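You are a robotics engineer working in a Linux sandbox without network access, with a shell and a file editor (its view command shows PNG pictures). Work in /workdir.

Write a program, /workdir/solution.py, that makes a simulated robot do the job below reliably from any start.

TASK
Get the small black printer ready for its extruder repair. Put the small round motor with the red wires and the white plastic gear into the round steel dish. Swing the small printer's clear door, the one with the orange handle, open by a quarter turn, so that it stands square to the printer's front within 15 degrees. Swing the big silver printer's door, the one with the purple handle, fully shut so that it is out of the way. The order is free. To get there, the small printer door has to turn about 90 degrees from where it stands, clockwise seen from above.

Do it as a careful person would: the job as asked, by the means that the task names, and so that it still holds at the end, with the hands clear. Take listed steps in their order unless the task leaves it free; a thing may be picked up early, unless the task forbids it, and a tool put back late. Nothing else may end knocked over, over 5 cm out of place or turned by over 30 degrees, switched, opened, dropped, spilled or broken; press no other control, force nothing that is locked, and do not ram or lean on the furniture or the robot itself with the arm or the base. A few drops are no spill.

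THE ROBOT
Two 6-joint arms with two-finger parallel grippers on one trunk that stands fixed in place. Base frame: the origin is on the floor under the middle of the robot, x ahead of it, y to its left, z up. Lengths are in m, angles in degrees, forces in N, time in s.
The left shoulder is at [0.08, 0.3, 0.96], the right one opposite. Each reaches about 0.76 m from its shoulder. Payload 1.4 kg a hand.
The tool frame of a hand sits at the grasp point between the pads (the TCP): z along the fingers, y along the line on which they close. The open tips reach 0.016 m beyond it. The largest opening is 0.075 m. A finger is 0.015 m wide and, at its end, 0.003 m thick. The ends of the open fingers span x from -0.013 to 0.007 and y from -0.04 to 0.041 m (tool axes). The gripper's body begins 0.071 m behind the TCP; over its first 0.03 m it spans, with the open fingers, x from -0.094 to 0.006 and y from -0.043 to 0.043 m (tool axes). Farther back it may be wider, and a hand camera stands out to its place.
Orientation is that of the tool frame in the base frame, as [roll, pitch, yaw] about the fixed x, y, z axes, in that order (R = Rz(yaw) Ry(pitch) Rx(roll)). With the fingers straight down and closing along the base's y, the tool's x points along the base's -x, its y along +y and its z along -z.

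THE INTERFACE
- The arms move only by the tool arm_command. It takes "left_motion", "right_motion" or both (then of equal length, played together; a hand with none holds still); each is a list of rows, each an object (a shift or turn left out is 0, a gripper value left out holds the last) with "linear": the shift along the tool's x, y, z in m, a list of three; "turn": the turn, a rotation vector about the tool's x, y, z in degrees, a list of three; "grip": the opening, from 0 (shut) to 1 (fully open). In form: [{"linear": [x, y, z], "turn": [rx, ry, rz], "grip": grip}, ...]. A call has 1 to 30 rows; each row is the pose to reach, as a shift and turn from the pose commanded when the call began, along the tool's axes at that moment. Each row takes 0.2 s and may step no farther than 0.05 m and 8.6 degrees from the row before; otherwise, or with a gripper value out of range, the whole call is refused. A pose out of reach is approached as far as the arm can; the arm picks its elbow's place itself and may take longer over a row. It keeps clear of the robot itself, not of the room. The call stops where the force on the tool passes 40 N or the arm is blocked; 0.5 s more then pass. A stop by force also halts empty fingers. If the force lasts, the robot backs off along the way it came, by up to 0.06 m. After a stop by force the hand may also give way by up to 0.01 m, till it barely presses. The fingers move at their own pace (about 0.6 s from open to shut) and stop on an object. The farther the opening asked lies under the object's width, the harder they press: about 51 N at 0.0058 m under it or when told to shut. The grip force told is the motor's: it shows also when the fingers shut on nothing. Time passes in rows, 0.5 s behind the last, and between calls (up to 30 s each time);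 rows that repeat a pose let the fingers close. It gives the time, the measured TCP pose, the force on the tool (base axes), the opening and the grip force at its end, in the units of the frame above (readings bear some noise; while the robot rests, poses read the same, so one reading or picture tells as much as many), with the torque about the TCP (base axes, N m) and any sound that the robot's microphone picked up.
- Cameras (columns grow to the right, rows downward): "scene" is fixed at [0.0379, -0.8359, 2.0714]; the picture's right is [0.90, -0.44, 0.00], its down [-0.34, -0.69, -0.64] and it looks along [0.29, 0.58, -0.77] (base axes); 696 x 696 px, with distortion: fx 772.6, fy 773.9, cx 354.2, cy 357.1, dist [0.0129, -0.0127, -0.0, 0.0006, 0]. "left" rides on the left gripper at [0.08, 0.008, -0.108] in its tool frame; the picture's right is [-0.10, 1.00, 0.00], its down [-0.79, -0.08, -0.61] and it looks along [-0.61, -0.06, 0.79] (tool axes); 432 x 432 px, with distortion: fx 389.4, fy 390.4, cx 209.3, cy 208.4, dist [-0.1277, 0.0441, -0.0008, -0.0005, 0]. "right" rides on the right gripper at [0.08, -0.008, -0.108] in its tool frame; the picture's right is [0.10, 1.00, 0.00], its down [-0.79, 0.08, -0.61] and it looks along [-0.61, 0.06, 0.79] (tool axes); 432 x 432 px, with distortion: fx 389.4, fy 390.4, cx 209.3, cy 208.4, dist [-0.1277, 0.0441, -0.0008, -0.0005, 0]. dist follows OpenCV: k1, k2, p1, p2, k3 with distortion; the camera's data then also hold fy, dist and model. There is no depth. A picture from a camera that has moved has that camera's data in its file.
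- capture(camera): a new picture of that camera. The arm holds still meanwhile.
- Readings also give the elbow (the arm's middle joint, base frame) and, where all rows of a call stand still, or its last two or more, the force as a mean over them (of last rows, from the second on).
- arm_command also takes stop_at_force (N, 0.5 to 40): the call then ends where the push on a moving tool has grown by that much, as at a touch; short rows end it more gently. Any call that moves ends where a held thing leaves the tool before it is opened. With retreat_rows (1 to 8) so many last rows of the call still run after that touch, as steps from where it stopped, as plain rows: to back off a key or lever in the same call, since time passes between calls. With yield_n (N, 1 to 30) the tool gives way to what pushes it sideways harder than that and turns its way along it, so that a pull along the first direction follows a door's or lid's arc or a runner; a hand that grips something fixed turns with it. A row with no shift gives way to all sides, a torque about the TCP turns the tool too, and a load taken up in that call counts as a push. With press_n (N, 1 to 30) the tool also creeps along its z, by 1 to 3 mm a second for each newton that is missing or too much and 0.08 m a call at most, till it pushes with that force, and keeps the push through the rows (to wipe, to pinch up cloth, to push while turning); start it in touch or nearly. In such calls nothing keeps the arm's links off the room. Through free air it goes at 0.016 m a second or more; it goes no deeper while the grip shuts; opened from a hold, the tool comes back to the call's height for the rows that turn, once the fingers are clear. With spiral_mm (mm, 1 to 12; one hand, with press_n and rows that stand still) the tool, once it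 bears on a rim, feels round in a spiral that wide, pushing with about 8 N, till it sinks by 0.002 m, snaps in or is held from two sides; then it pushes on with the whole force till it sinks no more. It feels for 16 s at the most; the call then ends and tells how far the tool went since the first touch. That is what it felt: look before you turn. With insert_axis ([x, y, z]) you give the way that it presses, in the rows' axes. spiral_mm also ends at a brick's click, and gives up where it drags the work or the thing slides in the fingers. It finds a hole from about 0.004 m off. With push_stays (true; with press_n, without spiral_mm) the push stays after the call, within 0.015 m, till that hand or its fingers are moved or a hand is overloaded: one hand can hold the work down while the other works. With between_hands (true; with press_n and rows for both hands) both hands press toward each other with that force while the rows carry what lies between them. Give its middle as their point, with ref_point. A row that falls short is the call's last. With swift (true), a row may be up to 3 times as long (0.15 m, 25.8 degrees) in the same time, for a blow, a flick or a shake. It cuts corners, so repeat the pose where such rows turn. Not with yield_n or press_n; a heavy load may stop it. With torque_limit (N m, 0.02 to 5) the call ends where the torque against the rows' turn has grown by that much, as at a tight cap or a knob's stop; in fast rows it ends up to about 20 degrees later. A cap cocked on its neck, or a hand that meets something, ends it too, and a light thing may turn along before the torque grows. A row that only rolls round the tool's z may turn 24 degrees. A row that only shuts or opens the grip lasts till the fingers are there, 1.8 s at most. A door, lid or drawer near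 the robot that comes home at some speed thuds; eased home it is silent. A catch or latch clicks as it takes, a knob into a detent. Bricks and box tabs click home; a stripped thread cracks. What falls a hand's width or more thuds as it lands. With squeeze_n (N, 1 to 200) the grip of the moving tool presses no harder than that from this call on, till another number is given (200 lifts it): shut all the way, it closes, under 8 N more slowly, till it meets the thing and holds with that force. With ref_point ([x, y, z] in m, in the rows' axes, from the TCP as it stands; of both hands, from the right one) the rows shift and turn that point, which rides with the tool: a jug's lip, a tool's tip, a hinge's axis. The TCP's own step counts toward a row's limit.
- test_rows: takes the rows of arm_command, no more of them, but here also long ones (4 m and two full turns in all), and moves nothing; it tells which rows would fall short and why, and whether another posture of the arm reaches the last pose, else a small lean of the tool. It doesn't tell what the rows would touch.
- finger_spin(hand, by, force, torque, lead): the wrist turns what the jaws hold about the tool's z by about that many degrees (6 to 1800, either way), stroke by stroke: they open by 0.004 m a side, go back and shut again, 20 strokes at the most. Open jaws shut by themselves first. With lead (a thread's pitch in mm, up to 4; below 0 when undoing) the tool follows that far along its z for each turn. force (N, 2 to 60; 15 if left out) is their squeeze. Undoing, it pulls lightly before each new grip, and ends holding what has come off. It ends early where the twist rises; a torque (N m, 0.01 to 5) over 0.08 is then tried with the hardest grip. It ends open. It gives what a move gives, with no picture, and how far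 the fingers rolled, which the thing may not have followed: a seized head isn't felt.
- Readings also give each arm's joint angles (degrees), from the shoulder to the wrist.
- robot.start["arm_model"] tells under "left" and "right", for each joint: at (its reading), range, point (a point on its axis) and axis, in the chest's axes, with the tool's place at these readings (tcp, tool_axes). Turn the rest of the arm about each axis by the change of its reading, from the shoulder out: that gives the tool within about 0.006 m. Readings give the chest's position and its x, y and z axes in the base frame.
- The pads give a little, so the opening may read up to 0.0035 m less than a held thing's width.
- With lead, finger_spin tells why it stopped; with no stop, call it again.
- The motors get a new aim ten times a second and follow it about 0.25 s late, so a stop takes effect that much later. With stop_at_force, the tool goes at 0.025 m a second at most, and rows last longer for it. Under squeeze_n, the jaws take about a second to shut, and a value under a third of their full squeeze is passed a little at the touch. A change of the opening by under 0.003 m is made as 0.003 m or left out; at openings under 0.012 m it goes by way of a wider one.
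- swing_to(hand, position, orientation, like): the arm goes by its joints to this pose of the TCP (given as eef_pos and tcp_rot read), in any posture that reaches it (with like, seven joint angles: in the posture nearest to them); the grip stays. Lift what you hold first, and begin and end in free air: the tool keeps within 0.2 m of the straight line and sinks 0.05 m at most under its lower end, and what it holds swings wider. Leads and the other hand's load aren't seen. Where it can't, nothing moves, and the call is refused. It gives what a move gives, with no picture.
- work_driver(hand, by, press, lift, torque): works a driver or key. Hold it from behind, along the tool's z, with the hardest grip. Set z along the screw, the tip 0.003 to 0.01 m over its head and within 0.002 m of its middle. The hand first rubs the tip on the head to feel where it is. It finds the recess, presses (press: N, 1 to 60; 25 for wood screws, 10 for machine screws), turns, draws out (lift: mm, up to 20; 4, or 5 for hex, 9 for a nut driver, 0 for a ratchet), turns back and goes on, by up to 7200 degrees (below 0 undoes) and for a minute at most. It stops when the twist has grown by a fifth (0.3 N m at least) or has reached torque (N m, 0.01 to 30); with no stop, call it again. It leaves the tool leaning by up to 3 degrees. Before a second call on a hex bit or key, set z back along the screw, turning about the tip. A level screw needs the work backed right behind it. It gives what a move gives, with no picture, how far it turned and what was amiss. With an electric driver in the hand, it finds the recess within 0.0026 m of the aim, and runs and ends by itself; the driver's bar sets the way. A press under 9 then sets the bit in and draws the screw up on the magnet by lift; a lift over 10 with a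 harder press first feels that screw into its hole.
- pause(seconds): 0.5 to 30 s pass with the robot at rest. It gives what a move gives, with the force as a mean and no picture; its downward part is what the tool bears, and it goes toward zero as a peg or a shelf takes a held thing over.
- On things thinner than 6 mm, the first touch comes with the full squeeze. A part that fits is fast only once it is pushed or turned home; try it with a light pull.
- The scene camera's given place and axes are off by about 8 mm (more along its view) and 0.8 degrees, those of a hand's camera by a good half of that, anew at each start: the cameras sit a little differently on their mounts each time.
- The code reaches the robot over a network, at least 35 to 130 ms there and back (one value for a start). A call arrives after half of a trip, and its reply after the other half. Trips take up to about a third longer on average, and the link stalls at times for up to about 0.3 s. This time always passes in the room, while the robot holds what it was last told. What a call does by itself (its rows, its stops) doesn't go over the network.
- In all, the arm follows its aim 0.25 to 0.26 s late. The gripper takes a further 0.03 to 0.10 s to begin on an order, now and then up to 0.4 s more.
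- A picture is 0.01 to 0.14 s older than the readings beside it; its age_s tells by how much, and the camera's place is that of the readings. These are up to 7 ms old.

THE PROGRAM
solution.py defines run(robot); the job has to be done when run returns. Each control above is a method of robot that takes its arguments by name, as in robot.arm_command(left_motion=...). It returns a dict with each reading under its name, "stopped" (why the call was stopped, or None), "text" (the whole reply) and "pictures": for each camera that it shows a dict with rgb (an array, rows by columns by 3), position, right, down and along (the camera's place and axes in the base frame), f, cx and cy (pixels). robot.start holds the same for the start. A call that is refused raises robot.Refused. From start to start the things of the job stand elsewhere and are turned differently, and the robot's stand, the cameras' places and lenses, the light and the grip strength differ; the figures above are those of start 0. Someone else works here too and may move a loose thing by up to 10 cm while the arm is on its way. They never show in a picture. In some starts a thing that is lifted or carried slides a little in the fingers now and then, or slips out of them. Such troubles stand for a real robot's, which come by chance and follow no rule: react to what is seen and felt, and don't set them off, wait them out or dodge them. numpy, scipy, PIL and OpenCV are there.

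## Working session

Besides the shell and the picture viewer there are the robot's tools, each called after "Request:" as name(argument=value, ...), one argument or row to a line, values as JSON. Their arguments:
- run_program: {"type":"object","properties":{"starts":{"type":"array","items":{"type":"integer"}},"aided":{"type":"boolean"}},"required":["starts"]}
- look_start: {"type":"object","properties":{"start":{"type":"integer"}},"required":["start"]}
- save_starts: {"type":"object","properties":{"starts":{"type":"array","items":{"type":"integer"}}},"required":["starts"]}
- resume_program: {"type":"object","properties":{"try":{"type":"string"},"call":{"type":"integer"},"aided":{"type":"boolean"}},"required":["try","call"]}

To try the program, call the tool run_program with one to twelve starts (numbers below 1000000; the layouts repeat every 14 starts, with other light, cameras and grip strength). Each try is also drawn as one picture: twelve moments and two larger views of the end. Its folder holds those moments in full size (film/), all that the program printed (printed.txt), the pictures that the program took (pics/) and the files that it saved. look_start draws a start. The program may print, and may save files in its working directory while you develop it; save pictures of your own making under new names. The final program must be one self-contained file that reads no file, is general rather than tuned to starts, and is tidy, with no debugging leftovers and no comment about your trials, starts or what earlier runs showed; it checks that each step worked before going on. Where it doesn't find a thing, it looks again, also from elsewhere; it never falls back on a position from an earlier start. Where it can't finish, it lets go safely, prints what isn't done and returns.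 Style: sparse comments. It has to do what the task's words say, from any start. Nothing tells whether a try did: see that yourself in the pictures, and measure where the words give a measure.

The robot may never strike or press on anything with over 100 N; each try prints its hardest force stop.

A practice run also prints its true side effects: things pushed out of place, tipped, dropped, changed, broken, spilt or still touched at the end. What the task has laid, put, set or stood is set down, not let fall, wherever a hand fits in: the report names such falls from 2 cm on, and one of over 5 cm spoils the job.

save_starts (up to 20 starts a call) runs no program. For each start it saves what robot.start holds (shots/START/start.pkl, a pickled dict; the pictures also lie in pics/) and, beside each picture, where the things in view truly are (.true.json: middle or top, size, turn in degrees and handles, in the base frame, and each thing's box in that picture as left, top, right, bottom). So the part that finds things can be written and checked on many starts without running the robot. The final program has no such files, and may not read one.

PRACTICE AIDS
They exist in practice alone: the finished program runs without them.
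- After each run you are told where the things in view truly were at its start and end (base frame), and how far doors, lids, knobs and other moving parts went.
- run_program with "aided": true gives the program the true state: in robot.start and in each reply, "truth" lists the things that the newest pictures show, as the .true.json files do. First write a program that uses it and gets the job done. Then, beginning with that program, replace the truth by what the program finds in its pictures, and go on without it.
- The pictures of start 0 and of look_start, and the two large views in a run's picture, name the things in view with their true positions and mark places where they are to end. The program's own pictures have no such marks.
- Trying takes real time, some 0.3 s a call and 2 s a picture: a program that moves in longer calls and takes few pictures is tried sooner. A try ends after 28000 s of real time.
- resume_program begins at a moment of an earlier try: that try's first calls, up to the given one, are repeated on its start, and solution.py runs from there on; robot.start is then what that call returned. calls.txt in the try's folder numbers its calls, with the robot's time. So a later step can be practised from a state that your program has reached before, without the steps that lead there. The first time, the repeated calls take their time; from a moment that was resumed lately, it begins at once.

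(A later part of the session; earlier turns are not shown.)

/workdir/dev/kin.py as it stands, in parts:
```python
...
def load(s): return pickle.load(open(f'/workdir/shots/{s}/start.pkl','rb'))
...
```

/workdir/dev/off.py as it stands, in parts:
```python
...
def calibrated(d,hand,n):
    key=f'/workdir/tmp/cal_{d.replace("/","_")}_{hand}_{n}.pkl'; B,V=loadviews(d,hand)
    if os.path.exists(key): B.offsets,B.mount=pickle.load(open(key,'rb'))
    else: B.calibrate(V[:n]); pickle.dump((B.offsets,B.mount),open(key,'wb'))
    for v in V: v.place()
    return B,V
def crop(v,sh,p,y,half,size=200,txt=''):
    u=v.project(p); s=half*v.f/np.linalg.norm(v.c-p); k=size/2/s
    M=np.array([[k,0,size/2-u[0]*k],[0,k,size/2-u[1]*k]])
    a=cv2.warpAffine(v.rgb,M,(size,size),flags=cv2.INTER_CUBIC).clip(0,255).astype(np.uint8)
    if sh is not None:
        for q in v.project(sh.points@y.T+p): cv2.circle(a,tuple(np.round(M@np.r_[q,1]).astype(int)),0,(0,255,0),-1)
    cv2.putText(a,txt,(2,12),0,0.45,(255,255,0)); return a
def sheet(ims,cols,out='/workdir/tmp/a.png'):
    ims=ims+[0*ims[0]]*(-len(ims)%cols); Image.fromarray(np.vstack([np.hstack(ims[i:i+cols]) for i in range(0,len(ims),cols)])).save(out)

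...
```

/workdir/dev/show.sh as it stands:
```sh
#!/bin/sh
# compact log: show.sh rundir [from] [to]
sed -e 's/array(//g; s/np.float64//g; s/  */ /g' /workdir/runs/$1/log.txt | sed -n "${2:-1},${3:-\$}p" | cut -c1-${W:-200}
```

```bash
cd /workdir && dev/show.sh 016_start15 159 217; echo; dev/show.sh 016_start30 129 138; echo; dev/show.sh 016_start17 283 303
```

```text
study in dish gear [(<388.3 257.4 767.9 yaw -16 tilt 112 s0.50>, -15)]
study fallen gear 3 [<345.7 303.8 762.5 yaw -103 tilt 112 s0.88>]
TRUTH gear <345.7 303.8 762.5 yaw -103 tilt 112 s0.88> ([0.351, 0.311, 0.758], 77.0, 23, 'r', 90)
grasp gear 7.1 106 90
 [126] l t220.8 n10 at [346.8 302.5 902.5] lag [ 0.6 0.7 -2.8] [-0. 0.2 -0.5] yaw 106 dn 90 F [3.7 0.2 0.6] gap 44.7 
 [127] l t221.9 n3 at [347.9 302.5 848.8] lag [1.7 0.6 3.5] [ 0.1 -0.6 -0.3] yaw 106 dn 90 F [-1. 0.6 2.3] gap 44.7 
 [128] cap 31 left
recheck gear <348.1 303.2 767.0 yaw -103 tilt 112 s0.89>
 [129] l t223.1 n2 at [350.1 302.3 803.2] lag [3.1 1.7 1.5] [ 0.2 -0.8 -0.2] yaw 106 dn 90 F [0.6 1.1 2.8] gap 44.7 
 [130] cap 32 left
recheck gear <348.2 302.2 766.6 yaw -103 tilt 112 s0.87>
 [131] l t224.2 n2 at [347.9 300.5 788.9] lag [2.3 1.9 3.1] [ 0.1 -0.6 -0.2] yaw 106 dn 90 F [0.4 1.2 1.9] gap 44.7 
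 [132] l t225.2 n2 at [349.1 300.3 774.6] lag [2.7 1.9 2.4] [ 0.1 -0.6 -0.2] yaw 106 dn 90 F [0.6 0. 2. ] gap 44.7 
miss [ 0.4 -0. -0.7]
 [133] l t228.8 n2 at [347.7 298.2 773.1] lag [ 1.3 -0.2 0.9] [-0.3 -0.2 -0. ] yaw 106 dn 90 F [0.5 0.3 0. ] gap 2.5 
 [134] l t230.1 n2 at [348.6 298.3 773. ] lag [ 2.2 -0.1 0.8] [-0.2 -0.3 -0. ] yaw 106 dn 90 F [-0.2 -0.2 0.9] gap 44.0 
SETBACK the fingers missed the gear
 [135] l t231.5 n4 at [344.9 296.6 903.1] lag [-3.8 -1.7 -2.2] [-0.4 0.7 -0.1] yaw 106 dn 90 F [-0.4 0.5 -3.3] gap 44.0 
 [139] l t234.5 n11 at [332.5 311.7 905.6] lag [-2. 1.1 1.4] [-0. 0.1 0.3] yaw 31 dn 90 F [-4.7 0.4 -1.7] gap 44.0 
 [140] l t237.3 n11 at [324.2 325.1 903.4] lag [ 0. 0.4 -2. ] [0.1 0.6 0.2] yaw -44 dn 90 F [ 5.8 -0.2 0.9] gap 44.0 
 [141] cap 33 left
 [142] l t239.3 n7 at [315.2 303.5 906. ] lag [-0.4 0.1 0.7] [-0. 0.1 -0.6] yaw 1 dn 90 F [ 0.2 -0.3 0. ] gap 44.0 
 [143] cap 34 left
 [144] l t241.3 n7 at [325.3 281.7 904.4] lag [ 0.5 -0.6 -0.9] [-0.1 0.3 -0.5] yaw 46 dn 90 F [ 6.1 -0.9 1. ] gap 44.0 
 [145] cap 35 left
recheck dish <390.9 240.7 752.6 yaw 6 tilt 0 s0.38>
recheck dish <390.6 239.8 753.9 yaw -2 tilt 0 s0.59>
recheck dish <392.6 238.1 755.0 yaw 6 tilt 0 s0.50>
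study in dish gear [(<387.9 258.1 768.5 yaw -20 tilt 112 s0.53>, -14)]
study fallen gear 3 [<346.3 312.7 762.2 yaw -163 tilt 112 s0.87>]
TRUTH gear <346.3 312.7 762.2 yaw -163 tilt 112 s0.87> ([0.36, 0.312, 0.757], 15.0, 22, 'r', 87)
grasp gear 8.3 33 90
 [147] l t253.7 n2 at [344.6 310.9 905.4] lag [-0. -0.8 0.1] [ 0. -0.2 -0.1] yaw 33 dn 90 F [-0.5 -0.4 -0.2] gap 44.0 
 [148] l t254.8 n3 at [346.5 311.7 848.5] lag [1.9 0. 3.2] [ 0. -0.6 -0. ] yaw 33 dn 90 F [-0.5 0.1 1.6] gap 44.0 
 [149] cap 36 left
recheck gear <346.3 312.9 767.2 yaw -164 tilt 112 s0.89>
 [150] l t255.9 n2 at [345.3 313. 805.6] lag [2.6 1.2 3.5] [ 0. -0.6 -0. ] yaw 33 dn 90 F [-0.1 -0.5 2.8] gap 44.0 
 [151] cap 37 left
recheck gear <346.2 312.6 767.1 yaw -164 tilt 112 s0.86>
 [152] l t257.1 n2 at [345.5 312.6 786.6] lag [3.5 2.3 2.8] [ 0.1 -0.5 -0.1] yaw 33 dn 90 F [0.1 0.4 2.5] gap 44.0 
 [153] l t257.8 n1 at [343.1 311.2 775.7] lag [2. 1.9 3.2] [ 0.1 -0.5 -0.1] yaw 33 dn 90 F [0.5 0.9 1.6] gap 44.0 
miss [-1.5 -0.3 0.4]
 [154] l t260.9 n2 at [338.4 309.9 775. ] lag [-2.7 0.6 2.5] [-0.1 0.4 0.1] yaw 33 dn 90 F [-0.6 0.3 -0.3] gap 2.5 stopped in row 1 (left hand): the held thing left the tool; the commanded pose is now
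SETBACK the left arm was stopped: stopped in row 1 (left hand): the held thing left the tool; the commanded pose is now the measured one
 [155] l t262.3 n4 at [338.2 309.6 897.9] lag [-0.3 -0.4 -7.4] [-0.1 0.7 0.1] yaw 33 dn 90 F [-2.4 -0.2 -1.5] gap 2.5 
 [159] l t265.4 n11 at [324.3 333.3 902.9] lag [ 0.1 0.3 -2.3] [-0. 0.2 0.3] yaw -42 dn 90 F [6. 1.5 0.1] gap 2.5 
 [160] cap 38 left
 [161] l t267.4 n7 at [315.6 309.8 904.2] lag [-0.8 -1.6 -1.1] [-0.1 -0.1 -0.2] yaw 3 dn 90 F [-3. -0.5 -1.5] gap 2.5 
 [162] cap 39 left
 [163] l t269.4 n7 at [326.2 289.7 902.9] lag [ 0.1 -0.9 -2.4] [-0.1 0.4 -0.4] yaw 48 dn 90 F [ 2.5 0.3 -0.1] gap 2.5 
 [164] cap 40 left
recheck dish <390.3 240.4 753.2 yaw 2 tilt 0 s0.47>
recheck dish <390.5 240.4 754.6 yaw 2 tilt 0 s0.51>
recheck dish <392.3 238.4 755.1 yaw 9 tilt 0 s0.54>
study in dish gear [(<351.3 227.4 771.0 yaw -166 tilt 112 s0.39>, -2)]
study fallen gear 5 [<402.4 430.1 759.1 yaw -178 tilt 112 s0.50>]
TRUTH gear None ([0.349, 0.29, 0.89], -45.0, 2, 'r', 74)
 [165] l t281.7 n4 at [261.8 260.2 937.9] lag [ 1.8 0.2 -2.1] [ 0.2 -0.2 0.3] yaw 30 dn 110 F [-5.3 0.1 -1.7] gap 2.5 
 [166] cap 41 left

study in dish gear [(<296.3 197.3 754.7 yaw -5 tilt 0 s0.45>, -4)]
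study fallen gear 4 [<330.5 249.4 760.8 yaw 158 tilt 112 s0.77>]
TRUTH gear <330.5 249.4 760.8 yaw 158 tilt 112 s0.77> ([0.334, 0.245, 0.758], -23.0, 23, 'r', 61)
grasp gear 24.8 89 90
 [103] l t180.0 n8 at [327.9 247.3 899.7] lag [-2.6 -0.1 -1. ] [ 0.3 0.1 -0.5] yaw 89 dn 90 F [-6. -1.5 -1.3] gap 44.9 
 [104] l t181.2 n3 at [332.2 246.7 843.7] lag [ 1.8 -0.7 2.9] [ 0.2 -0.5 -0.5] yaw 89 dn 90 F [ 0. -0.6 1.6] gap 44.9 
 [105] cap 22 left
recheck gear <332.7 248.6 761.9 yaw 174 tilt 112 s0.57>
SETBACK the gear is not where it was
 [106] l t183.4 n2 at [328.8 246.3 897.4] lag [-3.5 -0.4 -3.2] [ 0.3 0.6 -0.4] yaw 89 dn 90 F [-1.5 0.6 -2.7] gap 44.9 

 [206] r t298.9 n4 at [ 521.3 -356.8 1040.8] lag [ -1.8 -14.5 0.9] [-0.9 0.5 -3.1] yaw 9 dn 10 F [-0.9 -4.9 0.9] gap 11.9 
asked 45.2 turned 42.6 skew 1.9
 [207] r t300.3 n4 at [ 525.2 -329.2 1040.9] lag [-1.9 -9.2 1.2] [-0.7 0.6 -1.8] yaw 8 dn 10 F [-0.9 -0.6 1.4] gap 11.9 
asked 49.2 turned 47.5 skew 1.9
 [208] r t301.7 n4 at [ 529. -310.7 1041. ] lag [ -3.8 -12.7 1.2] [-0.7 0.3 -3. ] yaw 6 dn 10 F [-6.8 -1.9 1.5] gap 11.9 
asked 53.2 turned 50.9 skew 1.9
 [209] r t303.1 n4 at [ 535.1 -289. 1041.3] lag [ -4.7 -12.4 1.5] [-0.7 0.1 -2.7] yaw 5 dn 10 F [-6. -1. 1.4] gap 11.9 
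asked 57.2 turned 54.9 skew 1.9
 [210] r t304.5 n4 at [ 543.9 -266.1 1041.4] lag [ -4.4 -10.4 1.6] [-0.5 0.1 -2.1] yaw 4 dn 10 F [-3.8 -1.3 -0.2] gap 11.9 
asked 61.2 turned 59.2 skew 1.8
 [211] r t305.9 n4 at [ 553.3 -245.2 1041.4] lag [-5.1 -9.9 1.6] [-0.5 0.1 -2.2] yaw 2 dn 10 F [-6.4 -1.2 0.3] gap 11.9 
asked 65.2 turned 63.3 skew 1.8
 [212] r t307.3 n4 at [ 565.6 -222.9 1041.4] lag [-4.2 -7.2 1.7] [-0.5 -0.1 -1.8] yaw 1 dn 10 F [-5.8 -0.2 1.5] gap 11.9 
asked 69.2 turned 67.7 skew 1.8
 [213] r t308.7 n4 at [ 574.3 -208.9 1041.6] lag [ -8.3 -11.7 1.8] [-0.6 -0.2 -1.6] yaw -1 dn 10 F [-0.5 0. -1. ] gap 11.9 stopped in row 4 (right hand): the force on the tool passed its limit at 40 N
 [214] r t309.5 n1 at [ 574.3 -208.9 1041.6] lag [0. 0. 0.] [0. 0. 0.] yaw -1 dn 10 F [-0.2 -0.7 0.2] gap 11.9 stops so far: 1, the hardest at 40 N
 [215] r t310.7 n2 at [ 574.4 -208.3 1041.6] lag [0.1 0.5 0. ] [ 0. -0. 0.1] yaw -1 dn 10 F [ 0. -1.7 0.2] gap 37.8 stops so far: 1, the hardest at 40 N
 [216] r t312.0 n4 at [ 528.2 -208.8 1051. ] lag [ 3.1 -1. 0.6] [ 0. -0.3 0.3] yaw -1 dn 10 F [5.2 1. 0.9] gap 37.8 stops so far: 1, the hardest at 40 N
SETBACK the right arm was stopped: stopped in row 4 (right hand): the force on the tool passed its limit at 40 N (the readings are from after the stop); the commanded pose is now the measured one
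stance 0.012 10 10
 [218] r t313.3 n3 at [ 452. -242.6 1010.3] lag [ 1.7 0.6 -1. ] [0.2 0. 0.1] yaw 10 dn 10 F [3.6 2.2 1.7] gap 37.8 stops so far: 1, the hardest at 40 N
```

```bash
cd /workdir && cat > tmp/v1.py <<'E'
exec(open('/workdir/dev/off.py').read())
ims=[]
for d,pl in (('016_start33',(0.305,0.19,0.765)),('016_start18',(0.35,0.2,0.765)),('016_start17',(0.275,0.15,0.765)),('016_start19',(0.305,0.19,0.765))):
    B,V=calibrated('runs/'+d,'left',6)
    V=[v for v in V if v.reading.p[2]<0.92 and v.reading.p[0]<0.45 and v.reading.p[2]>0.88]
    for v in V[-3:]: ims.append(crop(v,None,np.array(pl),None,0.075,330,d+v.name[-8:-4]))
sheet(ims,3)
E
python3 tmp/v1.py
```

```text
(no output)
```

View /workdir/tmp/a.png

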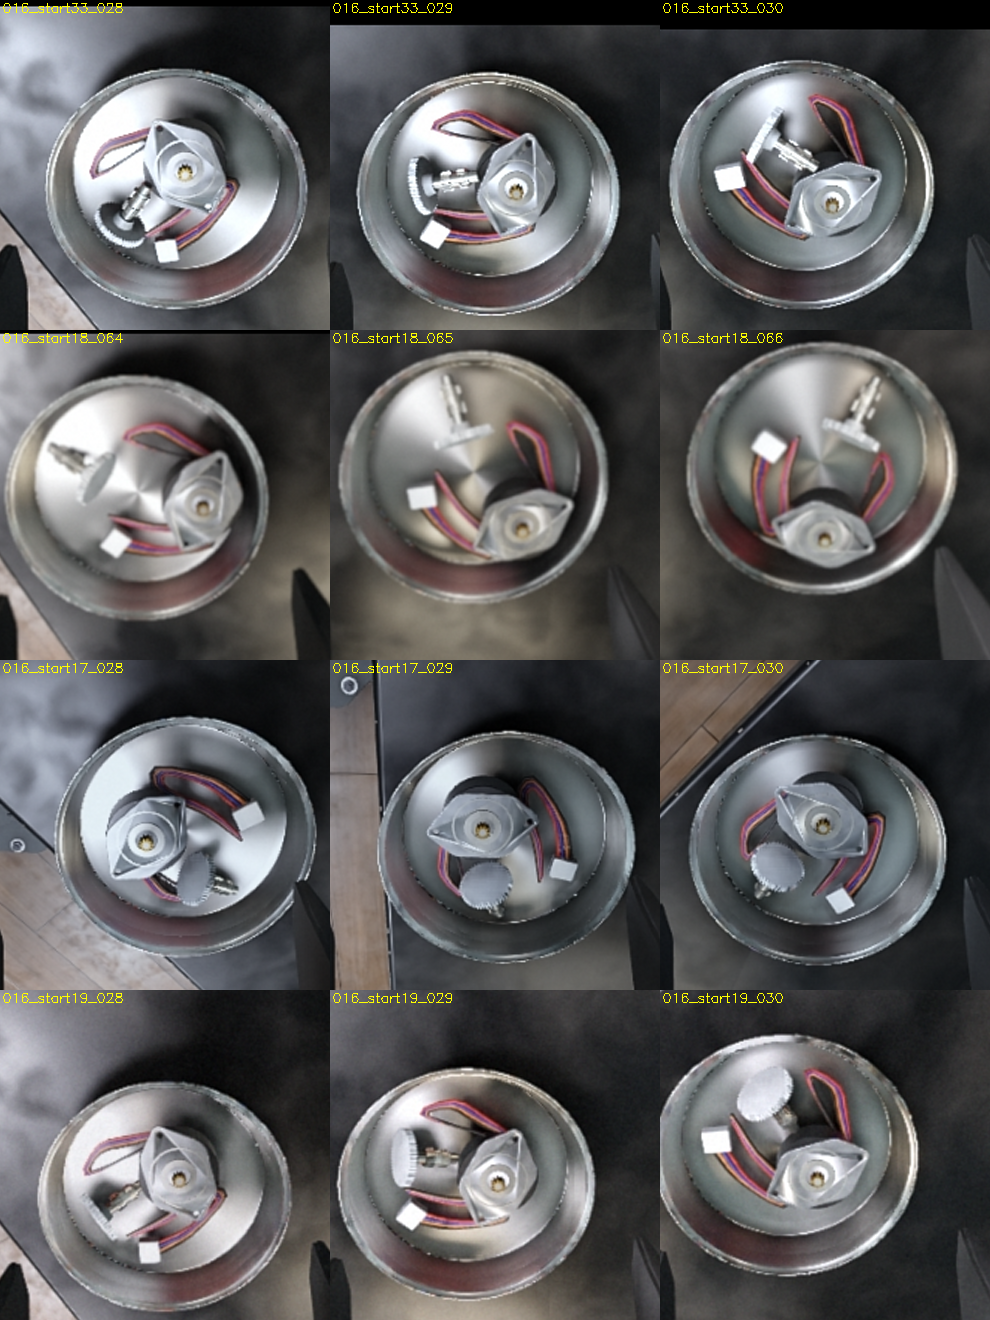

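```bash
cd /workdir && dev/show.sh 016_start18 171 196;  dev/show.sh 016_start33 146 160; dev/show.sh 016_start15 30 48
```

```text
grasp gear 6.1 -37 80
 [133] l t228.4 n10 at [271.3 256.6 897.7] lag [ 0.3 0.5 -0.5] [0.4 0.2 0.5] yaw -37 dn 80 F [-0.8 1.5 0.3] gap 45.0 
 [134] l t229.7 n3 at [272.8 256.7 841.1] lag [1.7 0.6 3.7] [ 0.3 -0.6 0.3] yaw -37 dn 80 F [0. 0.2 2. ] gap 45.0 
 [135] cap 28 left
recheck gear <275.3 252.2 759.6 yaw -20 tilt 112 s0.80>
 [136] l t230.9 n2 at [274.1 254.9 796.7] lag [3.5 1. 2.9] [ 0.3 -0.7 0.1] yaw -37 dn 80 F [0.3 1.4 3.1] gap 45.0 
 [137] cap 29 left
recheck gear <273.5 251.2 760.1 yaw -22 tilt 112 s0.77>
 [138] l t232.2 n2 at [269.6 253.4 779.6] lag [2.7 0.9 2.8] [ 0.2 -0.6 -0. ] yaw -37 dn 80 F [-2.6 2.2 3.1] gap 45.0 
 [139] l t233.3 n2 at [269.4 253.3 767.4] lag [1.7 0.8 2.7] [ 0.2 -0.5 -0. ] yaw -37 dn 80 F [0.5 1.3 4.1] gap 45.0 
miss [-1. -0.1 -0.1]
 [140] l t235.7 n2 at [268.1 251. 767.1] lag [ 0.4 -1.6 2.3] [-0.3 -0. -0.2] yaw -37 dn 80 F [0.6 1.2 3.8] gap 23.6 
spots [(-10, -117, 80), (-15, -117, 95), (-20, -117, 110), (-10, -97, 80), (-15, -97, 95), (-19, -97, 110), (-8, -77, 80), (-13, -77, 95), (-18, -77, 110), (-6, -57, 80), (-11, -57, 95), (-16, -57, 11
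 [142] l t237.8 n3 at [264.8 251.6 805.5] lag [-3.3 0.7 -3.4] [-0. 0.3 -0.3] yaw -37 dn 80 F [-0.2 0.9 -1.9] gap 23.6 
 [143] l t238.6 n1 at [264.7 251.7 808.8] lag [-3.4 0.8 -3.4] [-0.1 0.5 -0.3] yaw -37 dn 80 F [ 0.6 0.6 -2. ] gap 23.6 
 [144] l t239.8 n3 at [321.7 204.1 812.5] lag [-0.3 0.1 0.6] [-0.5 -0.2 -0.1] yaw -17 dn 80 F [-3.8 2.9 0.4] gap 23.6 
 [145] cap 30 left
recheck dish <336.8 194.5 749.7 yaw 5 tilt 0 s0.67>
spots [(-5, -17, 80)]
 [146] l t241.0 n1 at [321.4 199.6 807.8] lag [ 2.4 -0.8 4. ] [-0.5 -0.3 -0.2] yaw -17 dn 80 F [0.2 0.6 2.5] gap 23.6 
 [147] l t242.0 n2 at [318.7 200.4 789.9] lag [ 2.3 -0.9 3.5] [-0.5 -0.3 -0.2] yaw -17 dn 80 F [0.6 0.4 2.4] gap 23.6 
 [148] l t242.8 n1 at [317.6 200.9 780. ] lag [ 1.1 -0.6 3. ] [-0.5 -0.1 -0.2] yaw -17 dn 80 F [0.6 0.5 1.4] gap 23.6 
miss [-1.2 0.4 -0.4]
 [149] l t244.1 n2 at [317.7 200.6 780.7] lag [ 1.2 -0.9 3.7] [-0.3 -0.1 -0.3] yaw -17 dn 80 F [-0.8 0.6 2.6] gap 35.7 
 [150] l t245.3 n3 at [313.8 202.1 817. ] lag [-3.8 1.5 -3.8] [0.2 0.7 0.1] yaw -17 dn 80 F [ 0.4 1. -3.6] gap 35.7 
 [151] l t246.4 n2 at [310.2 201.9 894.2] lag [-3.6 -0.3 -4.1] [ 0.2 0.7 -0. ] yaw -17 dn 80 F [ 0.2 1.1 -2.4] gap 35.7 
 [112] l t201.7 n3 at [317.1 280.9 813.4] lag [-2.8 0.2 -3.2] [ 0. 0.4 -0.1] yaw 76 dn 90 F [-0.9 -0.5 -3.3] gap 23.4 
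 [113] l t202.4 n1 at [316.1 281. 817. ] lag [-3.8 0.3 -2.9] [ 0. 0.4 -0.1] yaw 76 dn 90 F [-2.2 -0.4 -1.4] gap 23.4 
 [114] l t204.0 n5 at [289.6 164.2 820.1] lag [-3.3 0.8 0.6] [-0.1 0.2 -0.3] yaw 76 dn 90 F [-3.2 2.3 -0.7] gap 23.4 
 [115] cap 24 left
recheck dish <315.2 182.9 752.6 yaw 12 tilt 0 s0.67>
spots [(-9, 76, 90)]
 [116] l t205.2 n2 at [293.5 160.9 809.4] lag [-0.9 -0.1 2.2] [-0.1 0.1 -0.3] yaw 76 dn 90 F [-1.7 2.2 2.3] gap 23.4 
 [117] l t206.2 n2 at [294.5 159.9 798.3] lag [ 2.4 -2.2 6.7] [-0.6 -0.3 -0.3] yaw 76 dn 90 F [-0.6 0.4 4.2] gap 23.4 
 [118] l t207.2 n2 at [294.4 159.4 784.9] lag [ 5.6 -4.6 7.8] [-1.1 -0.7 -0.1] yaw 76 dn 90 F [-0.5 -0.2 5.9] gap 23.4 
miss [ 3.2 -2.4 1.1]
 [119] l t208.4 n2 at [293.9 161.4 782.4] lag [ 5.1 -2.7 5.3] [-0.6 -0.9 -0. ] yaw 76 dn 90 F [-0.8 -0.3 3.7] gap 35.3 
 [120] l t209.8 n4 at [291.7 162.2 819.7] lag [-2.2 0.8 -2.6] [ 0.1 0.7 -0.1] yaw 76 dn 90 F [ 0. 0. -2.7] gap 35.3 
 [121] l t210.9 n3 at [289. 162.7 901.2] lag [-2.6 0.5 -4.2] [ 0.2 0.8 -0.1] yaw 76 dn 90 F [ 0. -0.3 -3.7] gap 35.3 
 [122] l t212.3 n2 at [290. 163.1 902. ] lag [-1.6 0.9 -3.4] [ 0.1 0.7 -0. ] yaw 76 dn 90 F [ 0.1 0. -1.6] gap 74.9 
 [126] l t215.4 n11 at [285.5 177.9 903.5] lag [-1.4 0.9 -0.2] [-0. -0.1 0.5] yaw -0 dn 90 F [-4.9 4.2 -1.2] gap 74.9 
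motor <456.4 105.9 758.3 yaw 104 tilt 0 s0.66>
gear <250.3 384.4 768.0 yaw -81 tilt 112 s0.91>
grasp motor 0.1 -56 90
 [26] l t54.2 n11 at [456.5 108.9 910.4] lag [1.3 1.3 5.3] [-0.3 -0.5 0.2] yaw -56 dn 90 F [-11.8 7.3 -3.3] gap 56.0 
 [27] l t55.3 n3 at [458.8 106.8 852.4] lag [ 3.6 -0.8 7.4] [-0.5 -0.7 0.1] yaw -56 dn 90 F [ 3.7 -2.4 1.5] gap 56.0 
 [28] cap 12 left
recheck motor <459.6 102.9 758.3 yaw 104 tilt 0 s0.71>
 [29] l t56.6 n2 at [457.9 105. 806.2] lag [ 2.9 -0.3 7.4] [-0.4 -0.6 -0. ] yaw -56 dn 90 F [-3.1 1.5 2.5] gap 56.0 
 [30] cap 13 left
recheck motor <449.4 74.2 752.7 yaw -119 tilt 0 s0.19>
SETBACK the motor is not where it was
grasp motor 0.1 -55 90
 [32] l t59.2 n3 at [458. 106.3 903.9] lag [ 0.1 1.3 -2.3] [ 0.3 0.5 -0. ] yaw -56 dn 90 F [-6.6 3.3 -3.6] gap 56.0 
 [33] l t60.4 n2 at [486.4 145.8 911.5] lag [ 0.3 -3.3 5.3] [-0.2 -0.6 -0. ] yaw -55 dn 90 F [ 5.9 -1.7 1.1] gap 56.0 
 [34] l t61.6 n3 at [485.1 147.2 845. ] lag [-1. -1.9 -1.2] [ 0.3 0.4 -0.1] yaw -55 dn 90 F [ 5.8 -3.1 0.5] gap 56.0 
 [35] cap 14 left
recheck motor <500.5 171.8 758.7 yaw 107 tilt 0 s0.75>
SETBACK the motor is not where it was
grasp motor 0.1 -51 90
```

```bash
cd /workdir && cat > tmp/tr.py <<'E'
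import sys,pickle,glob
last={}
for f in sorted(glob.glob(f'/workdir/runs/{sys.argv[1]}/cap_*.pkl')):
    c=pickle.load(open(f,'rb'))
    for t in c.get('truth',[]):
        if t['name'] in('small round motor','white gear','steel parts dish'):
            v=(t['centre'],t['yaw'],t.get('tilt'))
            if last.get(t['name'])!=v: print(f[-7:-4],t['name'],*v)
            last[t['name']]=v
E
python3 tmp/tr.py 016_start18; dev/show.sh 016_start18 96 135 | cut -c1-150
```

```text
000 small round motor [0.442, 0.106, 0.76] 3.0 0
000 steel parts dish [0.354, 0.197, 0.766] -51.0 0
000 white gear [0.232, 0.322, 0.757] -158.0 22
008 small round motor [0.398, 0.146, 0.779] 27.0 45
008 steel parts dish [0.353, 0.197, 0.766] -51.0 0
013 small round motor [0.334, 0.196, 0.828] 33.0 49
013 steel parts dish [0.349, 0.199, 0.766] -53.0 0
014 small round motor [0.325, 0.214, 0.784] 25.0 28
019 small round motor [0.347, 0.19, 0.812] 43.0 17
019 steel parts dish [0.349, 0.199, 0.766] -54.0 0
020 small round motor [0.346, 0.191, 0.771] 44.0 0
025 white gear [0.274, 0.261, 0.758] 159.0 24
030 white gear [0.324, 0.21, 0.803] 170.0 36
031 small round motor [0.362, 0.201, 0.771] 71.0 0
031 steel parts dish [0.349, 0.199, 0.766] -53.0 0
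031 white gear [0.318, 0.206, 0.768] 171.0 36
grasp motor 17.3 -39 90
 [74] l t155.7 n10 at [326.1 209.2 897.3] lag [-1.6 0.8 1.4] [-0.1 -0.2 0.3] yaw -39 dn 90 F [-1.3 0.6 0. ] gap 56.4 
 [75] l t156.7 n2 at [330.1 207.3 851.9] lag [ 2.5 -1. 4. ] [-0.3 -0.8 0.3] yaw -39 dn 90 F [-2.1 0.9 1.2] gap 56.4 
 [76] cap 17 left
recheck motor <322.3 211.3 773.4 yaw 26 tilt 32 s0.47>
 [77] l t157.9 n2 at [323.8 210.1 817.2] lag [ 2.6 -1.2 4.4] [-0.3 -0.7 0.3] yaw -39 dn 90 F [ 0.3 -0.5 0.7] gap 56.4 
 [78] cap 18 left
recheck motor <322.0 212.6 770.4 yaw 28 tilt 32 s0.45>
 [79] l t159.2 n2 at [323.1 211. 795. ] lag [ 2.2 -1.9 3.6] [-0.4 -0.8 0.2] yaw -39 dn 90 F [-0.3 -0.5 2.7] gap 56.4 
 [80] l t160.0 n1 at [326.1 210.3 789. ] lag [ 4.9 -3.2 9. ] [-0.7 -1.3 0.1] yaw -39 dn 90 F [-2.1 0.5 6.4] gap 56.4 
 [81] l t160.9 n1 at [325.6 210.1 788.5] lag [ 7. -4.8 13.7] [-0.7 -1.3 0.1] yaw -39 dn 90 F [ 2.2 -1.2 8.2] gap 56.4 
miss [ 2.2 -1.6 4.7]
 [82] l t162.3 n2 at [327.7 208.8 787.1] lag [ 9.1 -6.1 12.4] [-1. -1.9 0. ] yaw -39 dn 90 F [ 1.4 -1. 8.7] gap 47.4 
spots [(-12, -119, 75), (-14, -119, 90), (-19, -119, 105), (-27, -119, 120), (-11, -99, 75), (-13, -99, 90), (-19, -99, 105), (-27, -99, 120), (-10, -
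 [84] l t164.4 n3 at [324.8 209.2 811.5] lag [-2.9 0.4 -5. ] [ 0.1 0.7 -0.1] yaw -39 dn 90 F [ 2. 0.5 -4. ] gap 47.4 
 [85] l t165.2 n1 at [324.7 209.5 816.1] lag [-3. 0.8 -5.3] [ 0.2 0.7 -0.1] yaw -39 dn 90 F [ 0.5 1.2 -3. ] gap 47.4 
 [86] l t166.7 n4 at [347.4 190.8 819.4] lag [-2.1 -1.3 -2.4] [ 0.1 0.9 -0.5] yaw -19 dn 75 F [ 5.7 -2.9 -2.2] gap 47.4 
 [87] cap 19 left
recheck dish <339.5 195.4 750.0 yaw 11 tilt 0 s0.57>
spots [(-9, -19, 75)]
 [88] l t167.8 n1 at [351.4 191.1 815.2] lag [ 0.8 -2.5 3.8] [-0.4 -0.3 -0.3] yaw -19 dn 75 F [-1.1 -0.1 1.2] gap 47.4 
 [89] l t168.8 n2 at [347.6 192.5 794.3] lag [-0. -2.3 2.7] [-0.3 -0.1 -0.3] yaw -19 dn 75 F [ 0.3 -0.7 2. ] gap 47.4 
 [90] l t169.7 n1 at [348.2 192.4 785.5] lag [-0.3 -2.3 3. ] [-0.3 -0. -0.3] yaw -19 dn 75 F [-0.1 0.2 1.9] gap 47.4 
miss [-0.3 0. 0.3]
 [91] l t170.9 n2 at [349.6 193.4 785.1] lag [ 1.1 -1.2 2.6] [-0.1 -0.3 -0.1] yaw -19 dn 75 F [-1.3 -1.1 1.6] gap 59.5 
 [92] l t172.1 n3 at [346.7 193.9 820.6] lag [-2.9 0.4 -4.6] [ 0.3 0.7 -0.2] yaw -19 dn 75 F [-0.2 0.7 -2.1] gap 59.5 
 [93] l t173.2 n2 at [343.5 195.8 893.2] lag [-3.2 1.9 -5.1] [ 0.3 0.8 -0.1] yaw -19 dn 75 F [-2.5 -0.4 -3.2] gap 59.5 
 [94] l t174.4 n2 at [343.4 195.4 893.3] lag [-3.3 1.5 -4.9] [ 0.3 0.8 -0.2] yaw -19 dn 75 F [ 0.8 -0.1 -1.9] gap 74.4 
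 [98] l t177.1 n8 at [335. 220.2 898.6] lag [-1.1 0.6 0.6] [-0.5 -0.3 0.4] yaw -65 dn 90 F [-1.6 1.3 0.9] gap 74.4 
 [99] cap 20 left
 [100] l t179.2 n7 at [319.3 201.7 898.4] lag [-1.1 -1.3 0.3] [-0. -0.1 -0.4] yaw -20 dn 90 F [-4.5 1.3 0.2] gap 74.4 
 [101] cap 21 left
 [102] l t181.4 n7 at [321. 179.3 897.2] lag [-0.2 -0.6 -1. ] [ 0.1 0.4 -0.4] yaw 25 dn 90 F [-0.9 0.5 -0.4] gap 74.4 
 [103] cap 22 left
recheck dish <338.0 195.8 750.4 yaw 3 tilt 0 s0.59>
recheck dish <337.4 195.9 750.6 yaw 3 tilt 0 s0.60>
recheck dish <337.9 193.9 750.1 yaw 2 tilt 0 s0.60>
study in dish motor [(<351.7 188.4 758.8 yaw 46 tilt 0 s0.54>, 4)]
TRUTH motor <351.7 188.4 758.8 yaw 46 tilt 0 s0.54> ([0.346, 0.191, 0.771], 44.0, 0, 'r', 9)
grasp gear 0.0 21 90
```

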